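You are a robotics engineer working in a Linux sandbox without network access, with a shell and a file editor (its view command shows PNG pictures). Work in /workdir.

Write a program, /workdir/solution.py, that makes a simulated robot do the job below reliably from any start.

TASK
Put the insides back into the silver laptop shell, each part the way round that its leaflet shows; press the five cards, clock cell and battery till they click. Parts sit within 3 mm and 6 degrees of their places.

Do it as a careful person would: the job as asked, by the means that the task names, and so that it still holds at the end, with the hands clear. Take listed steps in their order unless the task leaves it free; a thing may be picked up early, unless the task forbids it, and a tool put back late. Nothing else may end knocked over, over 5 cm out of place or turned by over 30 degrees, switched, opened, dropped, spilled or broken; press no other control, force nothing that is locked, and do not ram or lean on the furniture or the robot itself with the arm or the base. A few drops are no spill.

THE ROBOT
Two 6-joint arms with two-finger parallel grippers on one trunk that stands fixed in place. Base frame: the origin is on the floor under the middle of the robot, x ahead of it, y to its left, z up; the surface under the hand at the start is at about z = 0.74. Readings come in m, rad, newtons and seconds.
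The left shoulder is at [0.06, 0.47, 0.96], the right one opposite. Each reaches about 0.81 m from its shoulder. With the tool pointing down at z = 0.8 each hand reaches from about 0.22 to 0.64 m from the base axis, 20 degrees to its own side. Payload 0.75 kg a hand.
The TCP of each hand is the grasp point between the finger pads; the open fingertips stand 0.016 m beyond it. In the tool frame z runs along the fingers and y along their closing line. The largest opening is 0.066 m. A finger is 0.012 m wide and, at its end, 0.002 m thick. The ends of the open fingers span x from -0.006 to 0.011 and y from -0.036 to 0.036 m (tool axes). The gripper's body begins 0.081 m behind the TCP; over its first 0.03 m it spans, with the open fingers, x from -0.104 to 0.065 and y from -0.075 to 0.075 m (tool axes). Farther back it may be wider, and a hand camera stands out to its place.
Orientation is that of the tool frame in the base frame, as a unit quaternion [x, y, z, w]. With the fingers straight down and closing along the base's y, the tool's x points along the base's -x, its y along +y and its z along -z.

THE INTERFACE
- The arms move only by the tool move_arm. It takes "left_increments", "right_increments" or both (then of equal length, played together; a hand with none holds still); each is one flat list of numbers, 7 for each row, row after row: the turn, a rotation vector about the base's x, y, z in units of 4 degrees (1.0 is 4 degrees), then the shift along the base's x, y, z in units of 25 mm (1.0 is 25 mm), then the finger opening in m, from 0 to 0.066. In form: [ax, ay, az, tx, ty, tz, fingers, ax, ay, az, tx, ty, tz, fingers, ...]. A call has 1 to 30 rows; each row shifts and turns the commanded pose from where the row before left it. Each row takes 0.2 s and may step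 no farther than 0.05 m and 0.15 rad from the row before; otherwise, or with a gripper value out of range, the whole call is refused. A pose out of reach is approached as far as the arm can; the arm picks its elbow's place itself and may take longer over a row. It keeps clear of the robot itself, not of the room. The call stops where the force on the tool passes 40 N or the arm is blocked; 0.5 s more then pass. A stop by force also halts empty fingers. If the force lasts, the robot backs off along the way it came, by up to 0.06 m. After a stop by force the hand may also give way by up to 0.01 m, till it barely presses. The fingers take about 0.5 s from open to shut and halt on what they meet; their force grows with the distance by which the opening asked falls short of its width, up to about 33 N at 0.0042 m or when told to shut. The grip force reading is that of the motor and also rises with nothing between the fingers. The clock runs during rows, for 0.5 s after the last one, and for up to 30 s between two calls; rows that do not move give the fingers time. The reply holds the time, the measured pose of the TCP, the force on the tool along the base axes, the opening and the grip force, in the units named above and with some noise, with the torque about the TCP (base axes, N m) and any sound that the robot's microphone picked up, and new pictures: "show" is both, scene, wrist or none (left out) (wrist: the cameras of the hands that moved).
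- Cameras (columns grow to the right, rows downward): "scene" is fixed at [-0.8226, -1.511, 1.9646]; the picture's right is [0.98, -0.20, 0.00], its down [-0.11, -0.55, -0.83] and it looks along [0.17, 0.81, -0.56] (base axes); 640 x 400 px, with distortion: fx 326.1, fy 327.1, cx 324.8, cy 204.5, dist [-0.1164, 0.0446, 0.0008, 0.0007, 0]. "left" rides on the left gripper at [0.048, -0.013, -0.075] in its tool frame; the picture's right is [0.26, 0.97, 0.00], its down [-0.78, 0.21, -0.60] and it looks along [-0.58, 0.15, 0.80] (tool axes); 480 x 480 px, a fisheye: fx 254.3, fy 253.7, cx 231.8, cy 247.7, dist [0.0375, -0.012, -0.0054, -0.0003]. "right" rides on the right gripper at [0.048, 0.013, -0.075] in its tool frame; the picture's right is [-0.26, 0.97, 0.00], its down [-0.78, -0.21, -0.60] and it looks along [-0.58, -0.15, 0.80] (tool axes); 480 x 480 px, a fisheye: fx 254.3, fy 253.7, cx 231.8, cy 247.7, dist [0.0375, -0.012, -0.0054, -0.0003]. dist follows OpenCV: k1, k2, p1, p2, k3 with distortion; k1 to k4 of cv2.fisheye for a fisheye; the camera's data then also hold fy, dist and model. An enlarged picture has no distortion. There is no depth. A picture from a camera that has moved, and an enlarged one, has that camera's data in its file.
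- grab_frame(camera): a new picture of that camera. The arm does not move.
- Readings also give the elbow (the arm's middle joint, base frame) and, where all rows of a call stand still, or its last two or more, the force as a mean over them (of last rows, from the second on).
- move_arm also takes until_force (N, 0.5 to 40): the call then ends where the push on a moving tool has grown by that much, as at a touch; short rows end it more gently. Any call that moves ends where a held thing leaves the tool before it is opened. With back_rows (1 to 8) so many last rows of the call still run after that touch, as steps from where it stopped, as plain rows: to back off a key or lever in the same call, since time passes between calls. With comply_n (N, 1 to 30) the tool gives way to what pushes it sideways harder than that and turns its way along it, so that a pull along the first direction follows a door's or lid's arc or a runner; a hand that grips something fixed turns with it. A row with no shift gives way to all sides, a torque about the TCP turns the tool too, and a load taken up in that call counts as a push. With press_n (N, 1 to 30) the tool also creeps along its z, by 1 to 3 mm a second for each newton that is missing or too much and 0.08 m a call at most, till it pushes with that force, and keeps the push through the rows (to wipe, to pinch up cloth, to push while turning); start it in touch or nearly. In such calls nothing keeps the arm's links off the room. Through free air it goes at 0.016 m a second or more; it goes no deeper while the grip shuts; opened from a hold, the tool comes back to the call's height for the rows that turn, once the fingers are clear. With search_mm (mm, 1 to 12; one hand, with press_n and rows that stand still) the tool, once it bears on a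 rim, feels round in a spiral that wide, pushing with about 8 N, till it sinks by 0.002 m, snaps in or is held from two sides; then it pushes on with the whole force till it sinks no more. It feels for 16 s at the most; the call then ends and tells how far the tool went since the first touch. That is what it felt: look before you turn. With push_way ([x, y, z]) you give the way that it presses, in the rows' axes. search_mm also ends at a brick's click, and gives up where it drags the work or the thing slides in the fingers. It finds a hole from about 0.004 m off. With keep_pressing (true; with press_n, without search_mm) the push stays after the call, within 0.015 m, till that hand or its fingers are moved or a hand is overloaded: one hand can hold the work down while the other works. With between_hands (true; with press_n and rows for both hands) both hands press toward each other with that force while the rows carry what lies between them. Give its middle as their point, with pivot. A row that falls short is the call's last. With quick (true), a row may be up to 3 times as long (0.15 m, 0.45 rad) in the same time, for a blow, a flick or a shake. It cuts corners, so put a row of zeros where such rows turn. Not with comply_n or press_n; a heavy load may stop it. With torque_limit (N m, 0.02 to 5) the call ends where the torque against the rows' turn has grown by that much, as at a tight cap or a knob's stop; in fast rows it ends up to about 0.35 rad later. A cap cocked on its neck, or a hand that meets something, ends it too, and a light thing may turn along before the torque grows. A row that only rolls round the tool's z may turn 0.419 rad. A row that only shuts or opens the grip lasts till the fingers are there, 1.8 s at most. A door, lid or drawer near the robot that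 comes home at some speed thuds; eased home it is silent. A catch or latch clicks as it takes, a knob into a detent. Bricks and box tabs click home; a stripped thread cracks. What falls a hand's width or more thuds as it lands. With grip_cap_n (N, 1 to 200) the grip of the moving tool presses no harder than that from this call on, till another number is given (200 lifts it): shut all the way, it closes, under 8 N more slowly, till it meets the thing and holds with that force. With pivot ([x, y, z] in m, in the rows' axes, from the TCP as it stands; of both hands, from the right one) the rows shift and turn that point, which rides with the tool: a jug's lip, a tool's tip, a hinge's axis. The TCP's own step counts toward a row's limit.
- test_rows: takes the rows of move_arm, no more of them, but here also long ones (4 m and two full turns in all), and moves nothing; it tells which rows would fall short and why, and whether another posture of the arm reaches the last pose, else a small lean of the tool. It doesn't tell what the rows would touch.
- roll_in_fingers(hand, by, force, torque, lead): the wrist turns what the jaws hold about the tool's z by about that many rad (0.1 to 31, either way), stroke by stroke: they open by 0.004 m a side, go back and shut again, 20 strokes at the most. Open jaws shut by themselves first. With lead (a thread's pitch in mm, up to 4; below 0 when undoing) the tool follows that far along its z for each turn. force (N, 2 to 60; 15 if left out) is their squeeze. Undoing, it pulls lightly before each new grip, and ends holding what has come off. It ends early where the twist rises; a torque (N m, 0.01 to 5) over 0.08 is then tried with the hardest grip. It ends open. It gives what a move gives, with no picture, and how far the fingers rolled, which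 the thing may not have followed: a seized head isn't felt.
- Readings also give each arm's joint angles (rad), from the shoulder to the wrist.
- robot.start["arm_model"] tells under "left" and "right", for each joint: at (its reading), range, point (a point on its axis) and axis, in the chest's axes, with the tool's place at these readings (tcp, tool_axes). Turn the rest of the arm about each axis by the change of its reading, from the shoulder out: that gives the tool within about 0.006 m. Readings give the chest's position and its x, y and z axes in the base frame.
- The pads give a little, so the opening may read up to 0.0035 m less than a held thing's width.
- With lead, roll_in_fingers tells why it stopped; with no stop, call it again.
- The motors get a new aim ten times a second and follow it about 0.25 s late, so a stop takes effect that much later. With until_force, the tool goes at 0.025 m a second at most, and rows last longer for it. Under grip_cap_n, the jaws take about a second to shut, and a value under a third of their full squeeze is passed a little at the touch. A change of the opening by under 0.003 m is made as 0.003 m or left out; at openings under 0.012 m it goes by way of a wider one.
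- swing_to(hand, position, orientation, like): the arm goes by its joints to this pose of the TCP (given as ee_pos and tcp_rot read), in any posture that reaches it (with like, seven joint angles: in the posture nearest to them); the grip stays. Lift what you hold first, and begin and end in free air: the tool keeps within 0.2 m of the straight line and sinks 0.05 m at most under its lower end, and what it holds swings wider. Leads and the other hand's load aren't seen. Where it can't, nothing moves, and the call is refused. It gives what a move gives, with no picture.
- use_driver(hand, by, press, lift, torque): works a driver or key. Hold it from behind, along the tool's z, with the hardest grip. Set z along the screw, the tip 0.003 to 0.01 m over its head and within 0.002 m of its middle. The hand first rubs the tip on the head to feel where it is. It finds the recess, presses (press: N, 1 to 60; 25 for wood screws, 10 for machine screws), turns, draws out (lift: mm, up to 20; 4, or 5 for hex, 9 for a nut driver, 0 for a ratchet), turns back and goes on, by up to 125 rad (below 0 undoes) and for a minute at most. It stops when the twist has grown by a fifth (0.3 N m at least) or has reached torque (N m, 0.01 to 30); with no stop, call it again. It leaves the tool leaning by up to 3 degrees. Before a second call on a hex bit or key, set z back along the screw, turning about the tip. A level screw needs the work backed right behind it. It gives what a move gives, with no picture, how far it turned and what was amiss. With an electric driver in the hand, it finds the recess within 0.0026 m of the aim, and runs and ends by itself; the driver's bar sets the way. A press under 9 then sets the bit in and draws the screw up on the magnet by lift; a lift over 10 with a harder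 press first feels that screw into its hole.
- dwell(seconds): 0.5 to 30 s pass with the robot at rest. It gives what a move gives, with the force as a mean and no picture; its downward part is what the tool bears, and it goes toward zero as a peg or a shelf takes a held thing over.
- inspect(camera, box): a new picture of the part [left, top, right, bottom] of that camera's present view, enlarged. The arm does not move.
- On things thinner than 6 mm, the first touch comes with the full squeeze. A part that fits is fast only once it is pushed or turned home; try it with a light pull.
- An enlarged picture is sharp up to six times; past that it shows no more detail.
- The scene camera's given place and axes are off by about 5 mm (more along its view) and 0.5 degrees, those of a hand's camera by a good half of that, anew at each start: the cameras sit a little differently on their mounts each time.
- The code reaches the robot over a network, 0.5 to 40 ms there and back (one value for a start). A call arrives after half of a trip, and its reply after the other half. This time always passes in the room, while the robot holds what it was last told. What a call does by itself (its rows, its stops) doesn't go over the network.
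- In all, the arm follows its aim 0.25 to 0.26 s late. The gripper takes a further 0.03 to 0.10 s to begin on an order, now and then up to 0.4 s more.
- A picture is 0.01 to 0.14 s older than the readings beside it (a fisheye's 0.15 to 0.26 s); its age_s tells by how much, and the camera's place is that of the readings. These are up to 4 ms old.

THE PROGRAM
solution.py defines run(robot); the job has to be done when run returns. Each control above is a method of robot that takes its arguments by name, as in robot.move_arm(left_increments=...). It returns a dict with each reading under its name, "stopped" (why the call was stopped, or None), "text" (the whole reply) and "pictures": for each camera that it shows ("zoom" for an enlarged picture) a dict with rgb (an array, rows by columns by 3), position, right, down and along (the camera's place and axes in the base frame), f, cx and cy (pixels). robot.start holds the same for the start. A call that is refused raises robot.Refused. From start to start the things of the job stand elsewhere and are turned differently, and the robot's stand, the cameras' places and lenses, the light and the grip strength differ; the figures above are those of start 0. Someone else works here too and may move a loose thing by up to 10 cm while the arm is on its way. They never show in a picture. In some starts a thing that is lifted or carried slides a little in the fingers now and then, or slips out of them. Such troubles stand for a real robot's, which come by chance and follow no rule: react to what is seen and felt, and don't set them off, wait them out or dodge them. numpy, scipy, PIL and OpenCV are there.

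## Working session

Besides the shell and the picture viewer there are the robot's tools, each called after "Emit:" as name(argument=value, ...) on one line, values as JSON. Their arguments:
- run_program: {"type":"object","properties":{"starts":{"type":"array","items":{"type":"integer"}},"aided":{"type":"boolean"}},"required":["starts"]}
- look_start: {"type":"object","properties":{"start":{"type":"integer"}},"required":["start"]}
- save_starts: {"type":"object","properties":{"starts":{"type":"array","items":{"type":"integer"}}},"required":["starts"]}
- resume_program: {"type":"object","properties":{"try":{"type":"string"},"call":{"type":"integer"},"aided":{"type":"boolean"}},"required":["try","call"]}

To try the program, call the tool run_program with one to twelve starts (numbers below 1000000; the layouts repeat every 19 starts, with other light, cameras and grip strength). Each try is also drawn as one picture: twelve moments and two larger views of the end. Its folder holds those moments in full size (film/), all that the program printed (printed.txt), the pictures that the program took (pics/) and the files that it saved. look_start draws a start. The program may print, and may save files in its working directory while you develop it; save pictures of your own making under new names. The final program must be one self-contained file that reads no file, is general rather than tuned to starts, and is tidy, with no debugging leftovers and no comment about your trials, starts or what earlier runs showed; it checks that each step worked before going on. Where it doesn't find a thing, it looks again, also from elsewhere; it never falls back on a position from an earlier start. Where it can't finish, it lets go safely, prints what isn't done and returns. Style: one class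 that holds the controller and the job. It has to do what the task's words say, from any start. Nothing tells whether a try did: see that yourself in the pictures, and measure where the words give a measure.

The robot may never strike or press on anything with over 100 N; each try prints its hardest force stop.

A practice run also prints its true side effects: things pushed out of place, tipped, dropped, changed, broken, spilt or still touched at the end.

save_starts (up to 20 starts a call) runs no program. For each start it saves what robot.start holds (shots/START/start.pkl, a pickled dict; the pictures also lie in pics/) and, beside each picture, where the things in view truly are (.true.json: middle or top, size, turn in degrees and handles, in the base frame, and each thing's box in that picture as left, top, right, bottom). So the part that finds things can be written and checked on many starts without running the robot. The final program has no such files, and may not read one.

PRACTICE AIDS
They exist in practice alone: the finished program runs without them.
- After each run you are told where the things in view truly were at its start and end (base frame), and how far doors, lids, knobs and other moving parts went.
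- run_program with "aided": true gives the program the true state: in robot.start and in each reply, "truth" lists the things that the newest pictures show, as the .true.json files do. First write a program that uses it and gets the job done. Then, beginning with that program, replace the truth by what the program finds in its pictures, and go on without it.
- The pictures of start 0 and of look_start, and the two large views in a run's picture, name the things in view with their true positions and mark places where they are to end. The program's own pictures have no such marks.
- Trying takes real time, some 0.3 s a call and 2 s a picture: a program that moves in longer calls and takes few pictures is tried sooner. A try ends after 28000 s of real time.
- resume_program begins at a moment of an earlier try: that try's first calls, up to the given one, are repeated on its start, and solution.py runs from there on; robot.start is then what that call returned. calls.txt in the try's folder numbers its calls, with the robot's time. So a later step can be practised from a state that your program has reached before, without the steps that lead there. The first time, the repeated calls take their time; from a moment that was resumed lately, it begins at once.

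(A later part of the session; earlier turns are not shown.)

Emit:
run_program(starts=[3,9], aided=true)

```text
start 3: the program ran to its end; ended at 2390 s after 1478 calls; force stops 0; side effects: none; picture: runs/046_start3/film.png
truly, at the start (base frame, m): silver laptop shell middle [0.363, 0.001, 0.749], turned -93.0 degrees; blue main board middle [0.299, 0.289, 0.748], turned -90.0 degrees; black blower middle [0.259, 0.488, 0.745], turned -36.0 degrees; disk caddy middle [0.384, 0.432, 0.745], turned -99.0 degrees; slim disc drive middle [0.294, -0.334, 0.747], turned -104.0 degrees; card reader middle [0.273, -0.478, 0.744], turned 129.0 degrees; small port board middle [0.638, -0.456, 0.744], turned 59.0 degrees; yellow charging jack middle [0.307, -0.228, 0.747], turned -102.0 degrees; small speaker middle [0.654, 0.263, 0.746], turned 102.0 degrees; left lid hinge middle [0.563, 0.481, 0.766], turned 0.0 degrees; small speaker middle [0.535, -0.172, 0.746], turned -170.0 degrees; right lid hinge middle [0.688, 0.348, 0.766], turned -163.0 degrees; copper heat pipe middle [0.489, 0.28, 0.746], turned -97.0 degrees; dual core chip middle [0.531, -0.464, 0.755], turned -2.0 degrees; long battery block middle [0.558, 0.025, 0.749], turned -79.0 degrees; memory card middle [0.538, -0.268, 0.754], turned -92.0 degrees
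truly, at the end (base frame, m): silver laptop shell middle [0.363, -0.003, 0.749], turned -93.0 degrees; blue main board middle [0.339, 0.021, 0.756], turned -93.0 degrees; black blower middle [0.402, 0.123, 0.749], turned -93.0 degrees; disk caddy middle [0.305, 0.143, 0.749], turned -93.0 degrees; slim disc drive middle [0.358, -0.124, 0.751], turned -93.0 degrees; card reader middle [0.266, -0.09, 0.748], turned -93.0 degrees; small port board middle [0.262, -0.162, 0.748], turned -93.0 degrees; yellow charging jack middle [0.248, -0.134, 0.751], turned -93.0 degrees; small speaker middle [0.266, 0.221, 0.746], turned -179.0 degrees; left lid hinge middle [0.449, -0.169, 0.776], turned 86.0 degrees; right lid hinge middle [0.469, 0.151, 0.776], turned 87.0 degrees; copper heat pipe middle [0.401, 0.107, 0.752], turned -93.0 degrees; dual core chip middle [0.399, 0.053, 0.753], turned -93.0 degrees; long battery block middle [0.458, -0.009, 0.754], turned -93.0 degrees; memory card middle [0.384, -0.032, 0.754], turned -93.0 degrees; memory card middle [0.296, -0.027, 0.754], turned -93.0 degrees
t=2390 NOT DONE: [('speaker', 'the shell is not where it was'), ('battery', 'the fingers missed it')]

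start 9: the program crashed; ended at 443 s after 236 calls; force stops 0; side effects: lap chip is still touched; picture: runs/046_start9/film.png
truly, at the start (base frame, m): silver laptop shell middle [0.421, 0.04, 0.749], turned -89.0 degrees; blue main board middle [0.354, 0.369, 0.748], turned -95.0 degrees; black blower middle [0.329, 0.545, 0.745], turned -86.0 degrees; disk caddy middle [0.444, 0.527, 0.745], turned 101.0 degrees; slim disc drive middle [0.316, -0.251, 0.747], turned 165.0 degrees; card reader middle [0.396, -0.404, 0.744], turned -58.0 degrees; small port board middle [0.292, -0.381, 0.744], turned -64.0 degrees; yellow charging jack middle [0.268, -0.084, 0.747], turned -32.0 degrees; small speaker middle [0.712, 0.35, 0.746], turned 12.0 degrees; left lid hinge middle [0.695, 0.496, 0.766], turned 149.0 degrees; small speaker middle [0.605, -0.086, 0.746], turned -115.0 degrees; right lid hinge middle [0.694, 0.422, 0.766], turned 77.0 degrees; copper heat pipe middle [0.586, 0.324, 0.751], turned -59.0 degrees; dual core chip middle [0.657, -0.421, 0.755], turned -6.0 degrees; long battery block middle [0.628, 0.073, 0.749], turned -88.0 degrees; memory card middle [0.677, -0.226, 0.754], turned -96.0 degrees
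truly, at the end (base frame, m): silver laptop shell middle [0.421, 0.04, 0.749], turned -89.0 degrees; blue main board middle [0.395, 0.061, 0.756], turned -89.0 degrees; black blower middle [0.45, 0.168, 0.749], turned -89.0 degrees; disk caddy middle [0.444, 0.527, 0.745], turned 101.0 degrees; slim disc drive middle [0.316, -0.251, 0.747], turned 165.0 degrees; card reader middle [0.396, -0.404, 0.744], turned -58.0 degrees; small port board middle [0.292, -0.381, 0.744], turned -64.0 degrees; yellow charging jack middle [0.315, -0.098, 0.751], turned -89.0 degrees; small speaker middle [0.712, 0.35, 0.746], turned 12.0 degrees; left lid hinge middle [0.695, 0.496, 0.766], turned 149.0 degrees; right lid hinge middle [0.694, 0.422, 0.766], turned 77.0 degrees; copper heat pipe middle [0.586, 0.324, 0.751], turned -59.0 degrees; dual core chip middle [0.657, -0.421, 0.773], turned -6.0 degrees; long battery block middle [0.628, 0.073, 0.749], turned -88.0 degrees; memory card middle [0.677, -0.226, 0.754], turned -96.0 degrees; memory card middle [0.67, -0.291, 0.754], turned 84.0 degrees
Traceback (most recent call last):
  File "solution.py", line 1698, in run
    a=begin(robot);a.calibrate();a.sweep();job(a,a.parts)
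                                           ~~~^^^^^^^^^^^
  File "solution.py", line 1694, in job
    if not a.done(p): a.work_on(p)
                      ~~~~~~~~~^^^
  File "solution.py", line 1592, in work_on
    (self.coax if part.kind in PLATES else self.fetch)(part)
    ~~~~~~~~~~~~~~~~~~~~~~~~~~~~~~~~~~~~~~~~~~~~~~~~~~^^^^^^
  File "solution.py", line 1354, in fetch
    self.put_down(leg.hand, part.pose)
    ~~~~~~~~~~~~~^^^^^^^^^^^^^^^^^^^^^
  File "solution.py", line 1641, in g
    try: r=f(*x,**k)
           ~^^^^^^^^
  File "solution.py", line 1304, in put_down
    self.travel(hand, shifted(place @ inverse(self.held[hand].place), UP * .012))
                                              ^^^^^^^^^^^^^^^^^^^^^
AttributeError: 'NoneType' object has no attribute 'place'
```

```bash
cd /workdir; ls; ls src dev runs | head -150; wc -l src/*.py
```

```text
__pycache__
dev
pics
runs
shots
solution.py
src
start0
dev:
F.pkl
Fb.pkl
ba.py
c1.py
c2.py
c3.py
cal3.pkl
cal3.py
cal4.py
dbg.py
dortho.py
dpick.py
dshow.py
e1.py
e2.py
e3.py
e4.py
e5.py
e6.py
e7.py
e8.py
e9.py
fg.py
fg2.py
fg3.py
fg4.py
fing.py
fingers.pkl
full1.py
h1.py
h2.py
id1.py
id2.py
id3.py
job.py
kerr.py
kin.py
lag.py
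leaf.png
lib0.py
lib1.py
lib2.py
m1.py
mk.sh
off.py
p1.py
pl1.py
plot.py
r_part.py
r_shell.py
s19.py
sf.py
sheet.py
shell_ba.pkl
shell_sw.pkl
shm.py
show.py
stitch.py
sub.py
sw.py
sweep.py
t1.py
t10.py
t11.py
t12.py
t13.py
t14.py
t16.py
t17.py
t18.py
t19.py
t2.py
t20.py
t21.py
t22.py
t23.py
t24.py
t25.py
t3.py
t4.py
t5.py
t6.py
t7.py
t8.py
t9.py
v1.py
v2.py
v3.py
v4.py
v5.py
v6.py
v7.py
v8.py
vis.py

runs:
002_start1
003_start0
004_start0
005_start0
006_start0
007_start0
008_start0
009_start1
009_start2
009_start3
010_start3
011_start3
012_start3
013_start3
014_start3
015_start3
016_start3
017_start3
018_start3
019_start3
020_start3
021_start1
021_start2
021_start3
022_start3
023_start3
024_start3
025_start3
026_start3
027_start3
028_start3
029_start3
030_start3
031_start3
032_start0
032_start1
032_start2
032_start4
032_start5
032_start6
032_start7
032_start8
033_start3
034_start10
034_start11
034_start12
034_start9
035_start9
036_start9
037_start9
038_start3
038_start9
039_start3
  137 src/a_geom.py
  327 src/b_models.py
  252 src/c_vision.py
  206 src/m_motion.py
  101 src/n_look.py
  101 src/o_find.py
   72 src/p_plan.py
  185 src/q_handle.py
  182 src/r_plates.py
   46 src/z_job.py
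 1609 total
```

```bash
cd /workdir; cat src/a_geom.py src/b_models.py
```

```text
from functools import cache
from itertools import pairwise, product
from types import SimpleNamespace

import cv2
import numpy as np
from numpy.lib.stride_tricks import sliding_window_view
from scipy.ndimage import gaussian_filter1d
from scipy.optimize import least_squares
from scipy.spatial.transform import Rotation

MM = 1e-3
DEG = np.pi / 180
UP = np.array([0., 0., 1.])


def turn(vector):
    return cv2.Rodrigues(np.asarray(vector, float))[0]


def turn_vector(matrix):
    return Rotation.from_matrix(matrix[:3, :3]).as_rotvec()


def pose(position=(0, 0, 0), rotation=None):
    matrix = np.eye(4)
    matrix[:3, 3] = position
    if rotation is not None:
        matrix[:3, :3] = rotation
    return matrix


def flat(x, y, z, yaw=0.):
    return pose((x, y, z), turn(UP * yaw))


def inverse(matrix):
    return pose(-matrix[:3, 3] @ matrix[:3, :3], matrix[:3, :3].T)


def apply(matrix, points):
    """Points moved by a pose, or by each of many poses."""
    origin = matrix[:3, 3] if matrix.ndim == 2 else matrix[..., None, :3, 3]
    return np.asarray(points) @ np.swapaxes(matrix[..., :3, :3], -1, -2) + origin


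def shifted(matrix, shift):
    return pose(matrix[:3, 3] + shift, matrix[:3, :3])


def nudged(matrix, step):
    """The pose moved by a shift and a turn about its own origin, both in the outer axes."""
    return pose(matrix[:3, 3] + step[:3], turn(step[3:]) @ matrix[:3, :3])


def difference(goal, start):
    return np.r_[goal[:3, 3] - start[:3, 3], turn_vector(goal[:3, :3] @ start[:3, :3].T)]


def yaw_of(matrix):
    return np.arctan2(matrix[1, 0] - matrix[0, 1], matrix[0, 0] + matrix[1, 1])


def wrap(angle):
    return (angle + np.pi) % (2 * np.pi) - np.pi


def norm(vector):
    return np.linalg.norm(vector, axis=-1)


def unit(vector):
    return vector / np.maximum(norm(vector), 1e-12)[..., None]


def tool_axes(heading, lean=0., roll=0.):
    """Tool rotation: fingers down, leaning toward `heading`, closing across it."""
    return turn(UP * heading) @ turn([0, -lean, 0]) @ turn([roll, 0, 0]) @ np.diag([-1., 1., -1.])


# Arm geometry. Joint angles are those of the right arm; the left arm's are mirrored on reading.
HANDS = ('left', 'right')
SHOULDER = {'left': np.array([.06, .47, .96]), 'right': np.array([.06, -.47, .96])}
MIRROR = {'left': np.array([-1, 1, 1, -1, 1, -1]), 'right': np.ones(6)}
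UPPER_ARM, CRANK, FOREARM, HAND = np.hypot(.3, .06), np.arctan2(.06, .3), .3, .1995
LOW = np.array([-1.9, -1.815, CRANK + .23, -2.5, .18, -3.054])
HIGH = np.array([1.9, 1.222, 3.107, 2.5, 2.199, 3.054])
FLANGE = np.array([[0., 0, 1], [0, 1, 0], [-1, 0, 0]])


def forward(hand, q):
    """Tool pose and Jacobian at the joint angles q."""
    waist = turn([0, 0, q[0]])
    elbow = SHOULDER[hand] + UPPER_ARM * waist @ [np.sin(q[1] + CRANK), 0, np.cos(q[1] + CRANK)]
    forearm = waist @ turn([0, q[1] + q[2] - np.pi / 2, 0])
    wrist = elbow + FOREARM * forearm[:, 0]
    palm = forearm @ turn([q[3], 0, 0]) @ turn([0, q[4], 0])
    tcp = wrist + HAND * palm[:, 0]
    axes = np.array([UP, waist[:, 1], waist[:, 1], forearm[:, 0], palm[:, 1], palm[:, 0]])
    points = np.array([SHOULDER[hand], SHOULDER[hand], elbow, wrist, wrist, wrist])
    jacobian = np.vstack([np.cross(axes, tcp - points).T, axes.T])
    return pose(tcp, palm @ turn([q[5], 0, 0]) @ FLANGE), jacobian


def backward(hand, tool, near=None):
    """Joint angles of one or many tool poses, with the wrist bent down (or as at `near`); NaN beyond reach."""
    x, y, z = np.moveaxis(tool[..., :3, 3] - HAND * tool[..., :3, 2] - SHOULDER[hand], -1, 0)
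    bend = (x * x + y * y + z * z - UPPER_ARM ** 2 - FOREARM ** 2) / (2 * UPPER_ARM * FOREARM)
    bend = np.arccos(np.where(np.abs(bend) <= 1, bend, np.nan))
    waist = np.arctan2(y, x)
    upper = np.arctan2(np.hypot(x, y), z) - np.arctan2(FOREARM * np.sin(bend), UPPER_ARM + FOREARM * np.cos(bend))
    along = np.stack([np.sin(upper + bend) * np.cos(waist), np.sin(upper + bend) * np.sin(waist), np.cos(upper + bend)], -1)
    across = np.stack([-np.sin(waist), np.cos(waist), 0 * waist], -1)
    rest = np.stack([along, across, np.cross(along, across)], -2) @ tool[..., :3, :3] @ FLANGE.T
    q = np.stack([waist, upper - CRANK, bend + CRANK, np.arctan2(rest[..., 1, 0], -rest[..., 2, 0]),
                  np.arccos(np.clip(rest[..., 0, 0], -1, 1)), np.arctan2(rest[..., 0, 1], rest[..., 0, 2])], -1)
    if near is not None and abs(wrap(q[3] - near[3])) > np.pi / 2 and q[4] + near[4] < .8:
        q[3:] = wrap(q[3] + np.pi), -q[4], wrap(q[5] + np.pi)
    return q


def leeway(q):
    """How far joint angles stay from their limits and from a stretched elbow or wrist; negative beyond."""
    return np.nan_to_num(np.minimum(q - LOW, HIGH - q).min(-1), nan=-1)


STIFFNESS = np.array([43., 265, 227, 78, 37, 10.4])


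def slack(hand, q):
    """Where the joints' aims lie from their angles: the sag, and half the width of the friction band."""
    tool, jacobian = forward(hand, q)
    lever = np.cross(tool[:3, 2], jacobian[3:].T)[:, 2]
    forearm = np.sin(q[1] + q[2])
    shoulder = 15 * np.sin(q[1] + CRANK) + 12 * forearm + 5 * lever[1]
    sag = -np.array([0, shoulder, 10 * forearm + 3 * lever[2], 0, 4 * lever[4], 0])
    return sag * 1e-3, np.array([3.8, 1.5 + .44 * abs(shoulder), 5, 1.5, 1, 4]) * 1e-3
# What the things look like: upright prisms, in mm, each in its own frame with z = 0 at its underside.
COLOURS = {
    'soot': (27, 27, 26), 'black': (58, 58, 57), 'grey': (127, 125, 123), 'silver': (159, 155, 148), 'steel': (162, 167, 169),
    'metal': (182, 181, 174), 'chrome': (211, 208, 203), 'white': (228, 227, 223), 'cream': (224, 220, 196),
    'brass': (160, 156, 132), 'tan': (125, 110, 95), 'gold': (175, 150, 85), 'yellow': (232, 193, 62), 'copper': (165, 101, 60), 'red': (152, 78, 75),
    'rose': (161, 71, 92), 'pink': (209, 154, 161), 'green': (68, 115, 76), 'blue': (70, 101, 142), 'mat': (82, 115, 142)}


def prism(points, low, high, colour):
    return [SimpleNamespace(outline=np.array(points, float) * MM, low=low * MM, high=high * MM, colour=colour)]


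def box(x, y, length, width, low, high, colour, radius=0):
    angles = (np.arange(4)[:, None] + ([.1, .5, .9] if radius else [.5])).ravel() * np.pi / 2
    rays = np.c_[np.cos(angles), np.sin(angles)]
    return prism((x, y) + np.sign(rays) * (length / 2 - radius, width / 2 - radius) + rays * radius, low, high, colour)


def oval(x, y, length, width, low, high, colour):
    angles = np.arange(24) * np.pi / 12
    return prism(np.c_[x + np.cos(angles) * length / 2, y + np.sin(angles) * width / 2], low, high, colour)


def disc(x, y, diameter, low, high, colour):
    return oval(x, y, diameter, diameter, low, high, colour)


def bar(start, end, width, low, high, colour):
    along = unit(np.subtract(end, start, dtype=float)) * width / 2
    across = np.array([-along[1], along[0]])
    return prism([start - across, end - across, end + across, start + across], low, high, colour)


def pocket(x, y, length, width, arm, thick, low, high, colour):
    """Four corner brackets round an opening."""
    return join(box(x + i * (length + thick - arm) / 2, y + j * (width + thick) / 2, arm + thick, thick, low, high, colour)
                + box(x + i * (length + thick) / 2, y + j * (width - arm) / 2, thick, arm, low, high, colour)
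                for i in SIDES for j in SIDES)


def join(groups):
    return [solid for group in groups for solid in group]


SIDES = (-1, 1)
SHAPES = {
    'shell': (
        box(0, 0, 370, 245, 1, 4, 'silver')
        + box(0, 121.3, 370, 2.4, 4, 15.5, 'steel') + box(-183.8, 0, 2.4, 245, 4, 15.5, 'steel')
        + box(-28, -121.3, 314, 2.4, 4, 15.5, 'steel') + box(165, -121.3, 40, 2.4, 4, 15.5, 'steel')
        + box(183.8, 94.7, 2.4, 55.6, 4, 15.5, 'steel')
        + join(disc(x, y, 8, 4, 7.8, 'black') + disc(x, y, 4.8, 7.8, 7.8, 'gold') for x, y in (
            (-88, 58.8), (-30, 31.8), (43, 58.8), (27, 21.8), (-40.1, -35.2), (27, -66.2), (-40.1, -88.2), (-88, -110.2)))
        + join(disc(x, y, 8, 4, 7.8, 'black') + disc(x, y, 3.4, 7.8, 13, 'gold') for x, y in ((-88, -8.2), (43, -110.2)))
        + join(disc(-105, y, 3.5, 4, 14.7, 'gold') for y in (54.8, 8.8))
        + join(box(i * 162.5, 96.1, 36.8, 38.6, 4, 9.8, 'black') + pocket(i * 122, 96, 25.2, 39.2, 6, 2.1, 4, 9.4, 'black')
               + join(disc(i * 151, 96.1 + j * 12, 3.3, 9.8, 15.5, 'gold') for j in SIDES) for i in SIDES)
        + pocket(0, 94.8, 205.4, 45.3, 10, 2.1, 4, 12.3, 'black') + box(50, 70.1, 25.3, 3.7, 4, 11.8, 'black')
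        + pocket(-143, -66.2, 71.2, 101.2, 10, 2.3, 4, 9.5, 'black') + box(-143, -12.5, 40, 5.8, 4, 10.8, 'black')
        + pocket(92, -92.1, 61.2, 43.2, 6, 2.2, 4, 8.3, 'black')
        + pocket(164, -92.1, 27.2, 43.2, 6, 2.2, 4, 8.3, 'black')
        + pocket(136.6, -108.2, 13.3, 17.3, 3.2, 2, 4, 8.7, 'black')
        + join(box(118.1, 1.9 + j * 64.8, 123.4, 2.3, 4, 11.2, 'black') + box(63, 1.9 + j * 64.8, 14, 2.3, 11.2, 17.5, 'black')
               + box(63, 1.9 + j * 62.5, 14, 7, 17.5, 19, 'metal') for j in SIDES)
        + box(54.2, 1.9, 4.4, 43.7, 4, 13.6, 'black')),
    'board': (
        box(0, -.1, 145, 183, 0, 1.8, 'blue') + box(0, 0, 26, 26, 1.8, 16, 'soot')
        + join(disc(x, y, 9.1, 1.8, 1.8, 'copper') + disc(x, y, 4.6, 1.8, 1.8, 'blue') for x, y in ((-65.5, 17.2), (65.5, -85)))
        + box(-35.5, 57.4, 42.2, 42.2, 1.8, 5.1, 'rose') + pocket(-35.5, 57.4, 36.2, 36.2, 5.2, 2.2, 5.1, 7.2, 'rose')
        + join(disc(-35.5, 57.4 + j * 27, 8, 1.8, 8.2, 'grey') + disc(-35.5, 57.4 + j * 27, 2.8, 8.2, 15, 'grey') for j in SIDES)
        + join(box(x, y, length - 5, width - 5, 1.8, 5.1, 'black') + pocket(x, y, length + .8, width + .8, 3.9, 2.3, 1.8, 7.9, 'cream')
               + box(x - length / 2 - 2.6, y, 4.4, width - 9, 1.8, 5.6, 'white') for x, y, length, width in (
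                   (6.7, 57.4, 22, 42), (49.8, 47.5, 30, 68), (49.8, -40.8, 30, 68), (-41.5, -16.8, 30, 27), (-41.5, -63, 26, 22)))
        + disc(2.7, -63, 25.3, 1.8, 4.5, 'cream') + box(2.7, -63, 3.8, 11.8, 4.5, 4.5, 'gold')
        + join(disc(2.7 + i * 8.3, -63 + j * 8.3, 2.4, 4.5, 7.5, 'cream') for i in SIDES for j in SIDES)
        + join(box(x, y, 6.8, 6.8, 1.8, 5.1, 'grey') for x, y in ((-65.5, 63.5), (-65.5, 51.5), (-65.5, 39.5), (-47.5, 17.3)))),
    'chip': (
        box(0, 0, 34.8, 34.8, 0, 1.4, 'green') + box(0, 0, 12.5, 11, 1.4, 1.6, 'grey') + box(-1, 14, 16, 5, 1.4, 1.4, 'black')
        + box(-4, -15.2, 3, 3, 1.4, 1.4, 'white') + prism([(-16.7, 16.7), (-16.7, 14.2), (-14.2, 16.7)], 1.4, 1.4, 'gold')),
    'memory': (
        box(0, 0, 30, 68, 0, 1.4, 'green') + box(-13.3, 0, 3, 63, 1.4, 1.4, 'gold')
        + join(box(3, j * y, 13.8, 12, 1.4, 2.8, 'black') for y in (8, 24) for j in SIDES) + box(4, 0, 9.1, 34.2, 2.8, 2.8, 'white')),
    'storage': (
        box(0, 0, 22, 42, 0, 1.4, 'black') + box(-9.3, 0, 3, 37, 1.4, 1.4, 'gold')
        + box(2, 0, 14, 36, 1.4, 3, 'black') + box(2, 0, 10.1, 33.1, 3, 3, 'white')),
    'modem': (
        box(0, 0, 26, 22, 0, 1.4, 'red') + box(-11.3, 0, 3, 17, 1.4, 1.4, 'gold')
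        + box(2, 0, 18, 16, 1.4, 3, 'black') + box(2, 0, 14.1, 13.2, 3, 3, 'white')),
    'radio': (
        box(0, 0, 30, 27, 0, 1.4, 'green') + box(-13.3, 0, 3, 22, 1.4, 1.4, 'gold') + box(2, 0, 21.8, 20.8, 1.4, 3, 'chrome')),
    'cell': disc(0, 0, 20, 0, 3.2, 'metal'),
    'blower': (
        box(0, 0, 60, 60, 0, 10, 'black', 5) + disc(-2, 0, 17.3, 10, 10, 'white') + box(-27, 0, 5, 50.4, 10, 10, 'yellow')),
    'reader': (
        box(0, 0, 60, 42, 0, 1.4, 'green') + box(0, -4, 53.8, 32.8, 1.4, 8, 'chrome') + box(12, 16.8, 22, 4.8, 1.4, 4.4, 'cream')
        + join(box(x, -4, 4.8, 13.8, 8, 8, 'black') for x in (-16, 0, 16))),
    'port': (
        box(0, 0, 26, 42, 0, 1.4, 'green') + box(-9, 0, 4, 16, 1.4, 4.2, 'cream')
        + join(box(5, j * 10, 15, 14, 1.4, 8, 'chrome') for j in SIDES)),
    'jack': box(0, 0, 12, 16, 0, 14.4, 'yellow', 1) + box(0, -5, 9, 3.9, 15, 15, 'black'),
    'speaker': box(0, 0, 24, 38, 0, 11.4, 'black', 3.3) + box(0, 0, 9.5, 19.5, 12.3, 12.3, 'chrome', 4.7),
    'hinge': (
        box(0, 0, 34, 38, 0, 2, 'brass', 3) + join(disc(-10, j * 12, 5, 2, 2, 'black') for j in SIDES)
        + box(1.5, 0, 15, 7.8, 9, 9, 'tan') + box(3, 0, 3.8, 11.8, 2, 12.6, 'brass') + box(12, 0, 5.8, 11.8, 7, 51.6, 'steel')),
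    'caddy': (
        box(0, 0, 70, 100, 0, 9, 'black') + box(0, -2, 69, 95.2, 9.4, 9.4, 'chrome') + box(0, 48, 36, 3.2, 9, 9, 'gold')
        + disc(0, 31, 15.7, 9.4, 9.4, 'grey') + disc(0, 31, 12.8, 9.4, 9.4, 'chrome') + box(0, -12, 56, 58, 9.4, 9.4, 'white')),
    'drive': (
        box(1.3, 0, 126, 125.5, 0, 13, 'steel') + box(-63, 0, 2.8, 128, 0, 13.5, 'black') + box(3.4, 0, 62, 46, 13, 13, 'white')),
    'upright caddy': box(0, 0, 9.4, 100, 0, 70, 'black'),
    'upright drive': box(0, 0, 13, 125.5, 0, 126, 'steel') + box(0, 0, 13.5, 128, 126, 128.7, 'black'),
    'battery': (
        box(0, 0, 204, 44, 0, 16.6, 'black', 3.7) + box(-22, 0, 80, 28.3, 18, 18, 'white') + box(51, -17.8, 26, 5, 18, 18, 'yellow')),
    'pipe': (
        box(-59, -1, 15, 60, 0, 11.5, 'copper') + box(56, 0, 28, 28, 7.5, 10.5, 'copper') + box(56, 0, 13.7, 66, 10.5, 11.8, 'steel')
        + join(disc(56, j * 27, 4.4, 11.8, 11.8, 'black') for j in SIDES)
        + join(bar(start, end, 7.7, 11.5, 14.2, 'copper') for start, end in pairwise(
            ((-59, -30.4), (-59, 20.8), (-51, 28), (-.6, 28), (9.1, 21.3), (23.1, 4.1), (34, 0), (69, 0))))),
}
FINGER = MM * np.array([(5, .2, 0), (-5, .2, 0), (5, 2, 0), (-5, 2, 0), (-40, 9, -95), (-40, 46, -95), (23, 9, -95), (23, 46, -95)])


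def fingers(tip, gap, margin=0.):
    """The corners of both fingers."""
    grown = (FINGER[:, None] + margin * np.array([(1, 1, 1), (1, -1, 1), (-1, -1, 1), (-1, 1, 1)])).reshape(-1, 3)
    return [apply(tip, (grown + (0, gap / 2, 0)) * (1, side, 1)) for side in SIDES]


def finger_skin():
    """Points on the surface of one finger, close together at its end."""
    rings = []
    for depth in (0, 2, 5, 9, 14, 20, 28, 38, 50, 62, 80):
        across = np.linspace(-5 - .37 * depth, 5 + .19 * depth + 4 * (depth > 40), 7)
        inner, outer = .2 + .1 * depth, 2 + .45 * depth
        rings += [(x, y, -depth) for x in across for y in (inner, outer)] + [(x, (inner + outer) / 2, -depth) for x in across[[0, -1]]]
    return MM * np.array(rings)


SKIN = finger_skin()
BODY = MM * np.array([(x, y, z) for x in np.linspace(-107, 62, 7) for y in np.linspace(-75, 75, 5) for z in (-97, -127)])


def gripper(gap):
    return np.vstack([(SKIN + (0, gap / 2, 0)) * (1, side, 1) for side in SIDES] + [BODY])


def clearance(points, things, most=.012):
    """The least distance, up to `most`, from each set of points to the things."""
    flat_points = points.reshape(-1, 3)
    least = np.full(len(flat_points), most)
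    for thing in things:
        hull = apply(thing.pose, corners(thing.solids))
        near = np.flatnonzero(np.all((flat_points < hull.max(0) + most) & (flat_points > hull.min(0) - (most, most, 1)), 1))
        local = apply(inverse(thing.pose), flat_points[near])
        for solid in thing.solids if len(near) else []:
            close = np.all((local[:, :2] > solid.outline.min(0) - most) & (local[:, :2] < solid.outline.max(0) + most), 1)
            close &= local[:, 2] < solid.high + most
            normals = unit(np.roll(solid.outline, -1, 0) - solid.outline) @ [[0, -1], [1, 0]]
            aside = (local[close, :2] @ normals.T - (solid.outline * normals).sum(1)).max(1)
            least[near[close]] = np.minimum(least[near[close]], np.maximum(aside, local[close, 2] - solid.high))
    return least.reshape(points.shape[:-1]).min(-1)


# The leaflet's steps: each part, what it sits on, and its place there (x, y, z in mm, turn in degrees).
STEPS = (
    ('blower', 'shell', -128, 31.8, 4, 0), ('jack', 'shell', 136.6, -108.2, 4, 0), ('board', 'shell', -22.5, -25.3, 7.8, 0),
    ('chip', 'board', -35.5, 57.4, 5.6, 0), ('pipe', 'board', -91.5, 57.4, -2, 0),
    ('memory', 'board', 49.8, 47.5, 5.1, 0), ('memory', 'board', 49.8, -40.8, 5.1, 0), ('cell', 'board', 2.7, -63, 4.5, 0),
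    ('modem', 'board', -41.5, -63, 5.1, 0), ('radio', 'board', -41.5, -16.8, 5.1, 0), ('storage', 'board', 6.7, 57.4, 5.1, 0),
    ('port', 'shell', 164, -92.1, 4, 0), ('reader', 'shell', 92, -92.1, 4, 0),
    ('caddy', 'shell', -143, -66.2, 4, 0), ('drive', 'shell', 120.7, 1.9, 4, 180),
    ('speaker', 'shell', -122, 96, 4, 0), ('speaker', 'shell', 122, 96, 4, 0), ('battery', 'shell', 0, 94.8, 4, 0),
    ('hinge', 'shell', -161, 96.1, 9.8, 180), ('hinge', 'shell', 161, 96.1, 9.8, 0))
CARDS = ('memory', 'storage', 'modem', 'radio')
THIN = (*CARDS, 'chip', 'cell')
CLICKING = (*CARDS, 'cell', 'battery')
UNDER = {**dict.fromkeys(THIN, ['board']), 'pipe': ['blower', 'chip']}
EQUAL_TURNS = {'speaker': (0, 180), 'cell': range(0, 360, 15)}
PEDESTAL = .0135

# Where to pinch each part: x, y, the closing line's direction, the width there, the fingertips' height, and a cost.
PINCHES = {
    'blower': [(0, y, 0, 60, 3, abs(y) / 20) for y in (-10, 0, 10)] + [(x, 0, 90, 60, 3, abs(x) / 20) for x in (-10, 0, 10)],
    'jack': [(0, 0, 0, 12, 6.5, 0), (0, 0, 90, 16, 6.5, .2)],
    'board': [(0, 0, 0, 26, 5, 0), (0, 0, 90, 26, 5, 0)],
    'chip': [(0, 0, 0, 34.8, -.3, 0), (0, 0, 90, 34.8, -.3, .2)],
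    'pipe': [(-20, 28, 90, 7.7, 9.5, .2), (-10, 28, 90, 7.7, 9.5, 0), (16, 12.7, 39, 7.7, 9.5, .3)],
    'memory': [(0, y, 0, 30, -.3, abs(y) / 20) for y in (-12, 0, 12)],
    'storage': [(0, 0, 0, 22, -.3, .6), (0, 0, 90, 42, -.3, 0)],
    'modem': [(0, 0, 0, 26, -.3, .6), (0, 0, 90, 22, -.3, 0)],
    'radio': [(0, 0, 0, 30, -.3, .6), (0, 0, 90, 27, -.3, 0)],
    'cell': [(0, 0, direction, 20, .3, 0) for direction in range(0, 180, 30)],
    'port': [(5, 0, 90, 34, 2.5, 0), (5, -12, 0, 15, 2.5, .5), (5, 12, 0, 15, 2.5, .5)],
    'reader': [(0, -4, 0, 53.8, 2.5, .2), (-8, -4, 90, 32.8, 2.5, 0)],
    'speaker': [(0, 0, 0, 24, 4, 0), (0, 0, 90, 38, 6, .1), (0, 0, 0, 24, 6, .2)],
    'battery': [(x, 0, 90, 44, z, abs(x) / 20 + (z < 7)) for x in range(-80, 81, 20) for z in (2, 9.5)],
    'hinge': [(12, 0, 0, 6, 25, 0), (12, 0, 90, 12, 25, .2)],
    'upright caddy': [(0, 0, 0, 9.4, 48, 0)],
    'upright drive': [(0, 0, 0, 13, 104, 0)],
}

# The squeeze in N, the height of what guides a part into its place, and how far above its place it may be let go.
HANDLING = {kind: SimpleNamespace(squeeze=squeeze, rim=rim * MM, drop=drop * MM) for kinds, squeeze, rim, drop in (
    (CARDS, 6, 2.8, 1.6), (['chip'], 6, 1.8, 1.2), (['cell'], 6, 3, 1.3), (['blower'], 20, 10.7, 0), (['board'], 200, 5.2, 0),
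    (['pipe'], 20, 6, 0), (['jack', 'port', 'reader'], 15, 4.7, 0), (['speaker', 'hinge'], 15, 5.7, 0),
    (['battery'], 200, 8.3, 4.5), (['upright caddy'], 200, 5.5, 0), (['upright drive'], 200, 7.2, 0)) for kind in kinds}


def footprint(solids, spacing=.008):
    """Points all over the underside of a shape's hull."""
    hull = cv2.convexHull(np.float32(corners(solids)[:, :2]))
    rim = [np.linspace(a, b, int(norm(b - a) / spacing * 2) + 1, endpoint=False) for a, b in pairwise([*hull[:, 0], hull[0, 0]])]
    inner = [(x, y) for x in np.arange(-.12, .12, spacing) for y in np.arange(-.12, .12, spacing)
             if cv2.pointPolygonTest(hull, (x, y), False) > 0]
    return np.pad(np.vstack([*rim, inner]), ((0, 0), (0, 1)))


def ways(kind, tips, widths, costs):
    """Grips in a part's own frame: fingertip poses, widths, costs and the points of the just opened gripper."""
    points = [apply(tip, gripper(width + 3 * MM)) + UP * HANDLING[kind].drop for tip, width in zip(tips, widths)]
    return SimpleNamespace(tips=np.array(tips), widths=np.array(widths), costs=np.array(costs), points=np.array(points))


@cache
def grips(kind, askew=(0,)):
    """All ways to pinch a part, with the closing line square to its sides or turned from that by some degrees."""
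    found = []
    pad = MM * np.array([(x, 0, -depth) for x in np.linspace(-5, 5, 21) for depth in np.arange(0, 3, .5)])
    for (x, y, direction, width, height, cost), skew, side, lean in product(PINCHES[kind], askew, SIDES, range(-42, 55, 6)):
        top = max(solid.high for solid in SHAPES[kind] if cv2.pointPolygonTest(np.float32(solid.outline), (x * MM, y * MM), True) > -.004)
        axes = tool_axes((direction + skew + 90 * side) * DEG, lean * DEG)
        points = pad @ axes.T
        z = height * MM - points[:, 2].min()
        middle = points[points[:, 2] + z < top].mean(0)
        width = width / np.cos(skew * DEG) + 14 * abs(np.tan(skew * DEG))
        found.append((pose((x * MM - middle[0], y * MM - middle[1], z), axes), width * MM, cost + (lean / 50) ** 2 + abs(skew) / 10))
    room = clearance(ways(kind, *zip(*found)).points, [SimpleNamespace(solids=SHAPES[kind], pose=np.eye(4))])
    return ways(kind, *zip(*(way for way, free in zip(found, room) if free > .3 * MM and way[1] < .062)))


# The caddy and the drive are wider than the fingers open. Each is pushed till its foot, its +x end, meets the shell, is tipped up
# there, taken by its faces, set on its foot at a slant some way short of its place, lowered, and nudged home.
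PLATES = {'caddy': MM * np.array([70, 100, 9.4]), 'drive': MM * np.array([128.7, 127, 13.2])}
SHORT = {'caddy': .0065, 'drive': .026}
SLANT = 45 * DEG


def tipped(kind, angle):
    """A plate tipped up about the lower edge of its foot."""
    foot = flat(PLATES[kind][0] / 2, 0, 0)
    return foot @ pose(rotation=turn([0, angle, 0])) @ inverse(foot)


def upright(kind):
    """The frame of a plate's upright shape in its own."""
    return pose(PLATES[kind] * (.5, 0, .5), turn([0, -np.pi / 2, 0]))


def halves(kind, side):
    """Half a plate's length and width when it is pushed toward one of its four sides, and the opening to push it with."""
    length, width = PLATES[kind][side % 2] / 2, PLATES[kind][1 - side % 2] / 2
    return length, width, np.minimum(2 * width - .018, .066)


@cache
def pushers(kind, heights):
    """Poses of fingertips that push along x on a plate's edge at x = 0, some mm above its underside, and their costs."""
    tips, costs = [], []
    for height, heading, lean in product(heights, (0, np.pi), range(-24, 49, 12)):
        axes = tool_axes(heading, lean * DEG)
        points = np.linspace(FINGER[[0, 1]], FINGER[[6, 4]], 200).reshape(-1, 3) @ axes.T
        z = height * MM - points[:, 2].min()
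        tips.append(pose((-points[points[:, 2] + z < PLATES[kind][2], 0].max(), 0, z), axes))
        costs.append(((lean * np.cos(heading) - 12) / 30) ** 2 + (height - heights[0]) / 2)
    return np.array(tips), np.array(costs)


def lever_point(kind, angle, height):
    """Where a point on a plate's rear end gets to when the plate is tipped up with its foot against a stop."""
    length, _, thickness = PLATES[kind]
    return apply(tipped(kind, angle), (-length / 2, 0, height)) - (thickness * np.sin(angle), 0, 0)


@cache
def levers(kind, step):
    """Ways for the open fingers to tip a plate up by the pad of one of them, the tool rolling along for part of the way."""
    paths, costs = [], []
    for side, lean, follow in product(SIDES, (0, 15, 30, -15), (50, 40, 30)):
        paths.append([])
        for angle in np.radians(np.arange(0, 91, step)):
            axes = turn([0, min(angle, follow * DEG) - 14 * DEG, 0]) @ tool_axes(side * np.pi / 2, lean * DEG)
            point = lever_point(kind, angle, .003 + .005 * abs(np.sin(lean * DEG)))
            paths[-1].append(pose(point - side * axes[:, 1] * .033, axes))
        costs.append(abs(lean) / 20 + (50 - follow) / 10)
    return np.array(paths), np.array(costs)


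def twist(starts, ends):
    """The steady motion between places (x + i y, yaw) in the plane: the way in the mover's own axes, and the turn."""
    angle = wrap((ends - starts)[..., 1].real)
    return (ends - starts)[..., 0] * np.exp(-1j * (starts[..., 1] + angle / 2)) / np.sinc(angle / 2 / np.pi), angle


def glide(start, way, angle, shares):
    """The positions and headings, as complex numbers, at shares of a steady motion."""
    way, angle = way[..., None] * shares, angle[..., None] * shares
    return start[0] + way * np.exp(1j * (start[1] + angle / 2)) * np.sinc(angle / 2 / np.pi), np.exp(1j * (start[1] + angle))


def level_poses(positions, headings, z):
    matrices = np.tile(flat(0, 0, z), (len(positions), 1, 1))
    for column, values in ((0, headings), (1, 1j * headings), (3, positions)):
        matrices[:, 0, column], matrices[:, 1, column] = values.real, values.imag
    return matrices


def thrust(kind, way, angle):
    """How to push a plate through steady motions: toward which side, where across it, and how near that comes to slipping."""
    side = np.rint(np.angle(way) / np.pi * 2).astype(int) % 4
    way = way / 1j ** side + 1e-9
    length, width, gap = halves(kind, side)
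    across = -(GYRATION * (length ** 2 + width ** 2) * angle + length * way.imag) / way.real
    play = width - gap / 2 - .007
    return side, np.clip(across, -play, play), np.maximum(np.abs(way.imag / way.real) / .5, np.abs(across) / (width - .012))


GYRATION = .6
```

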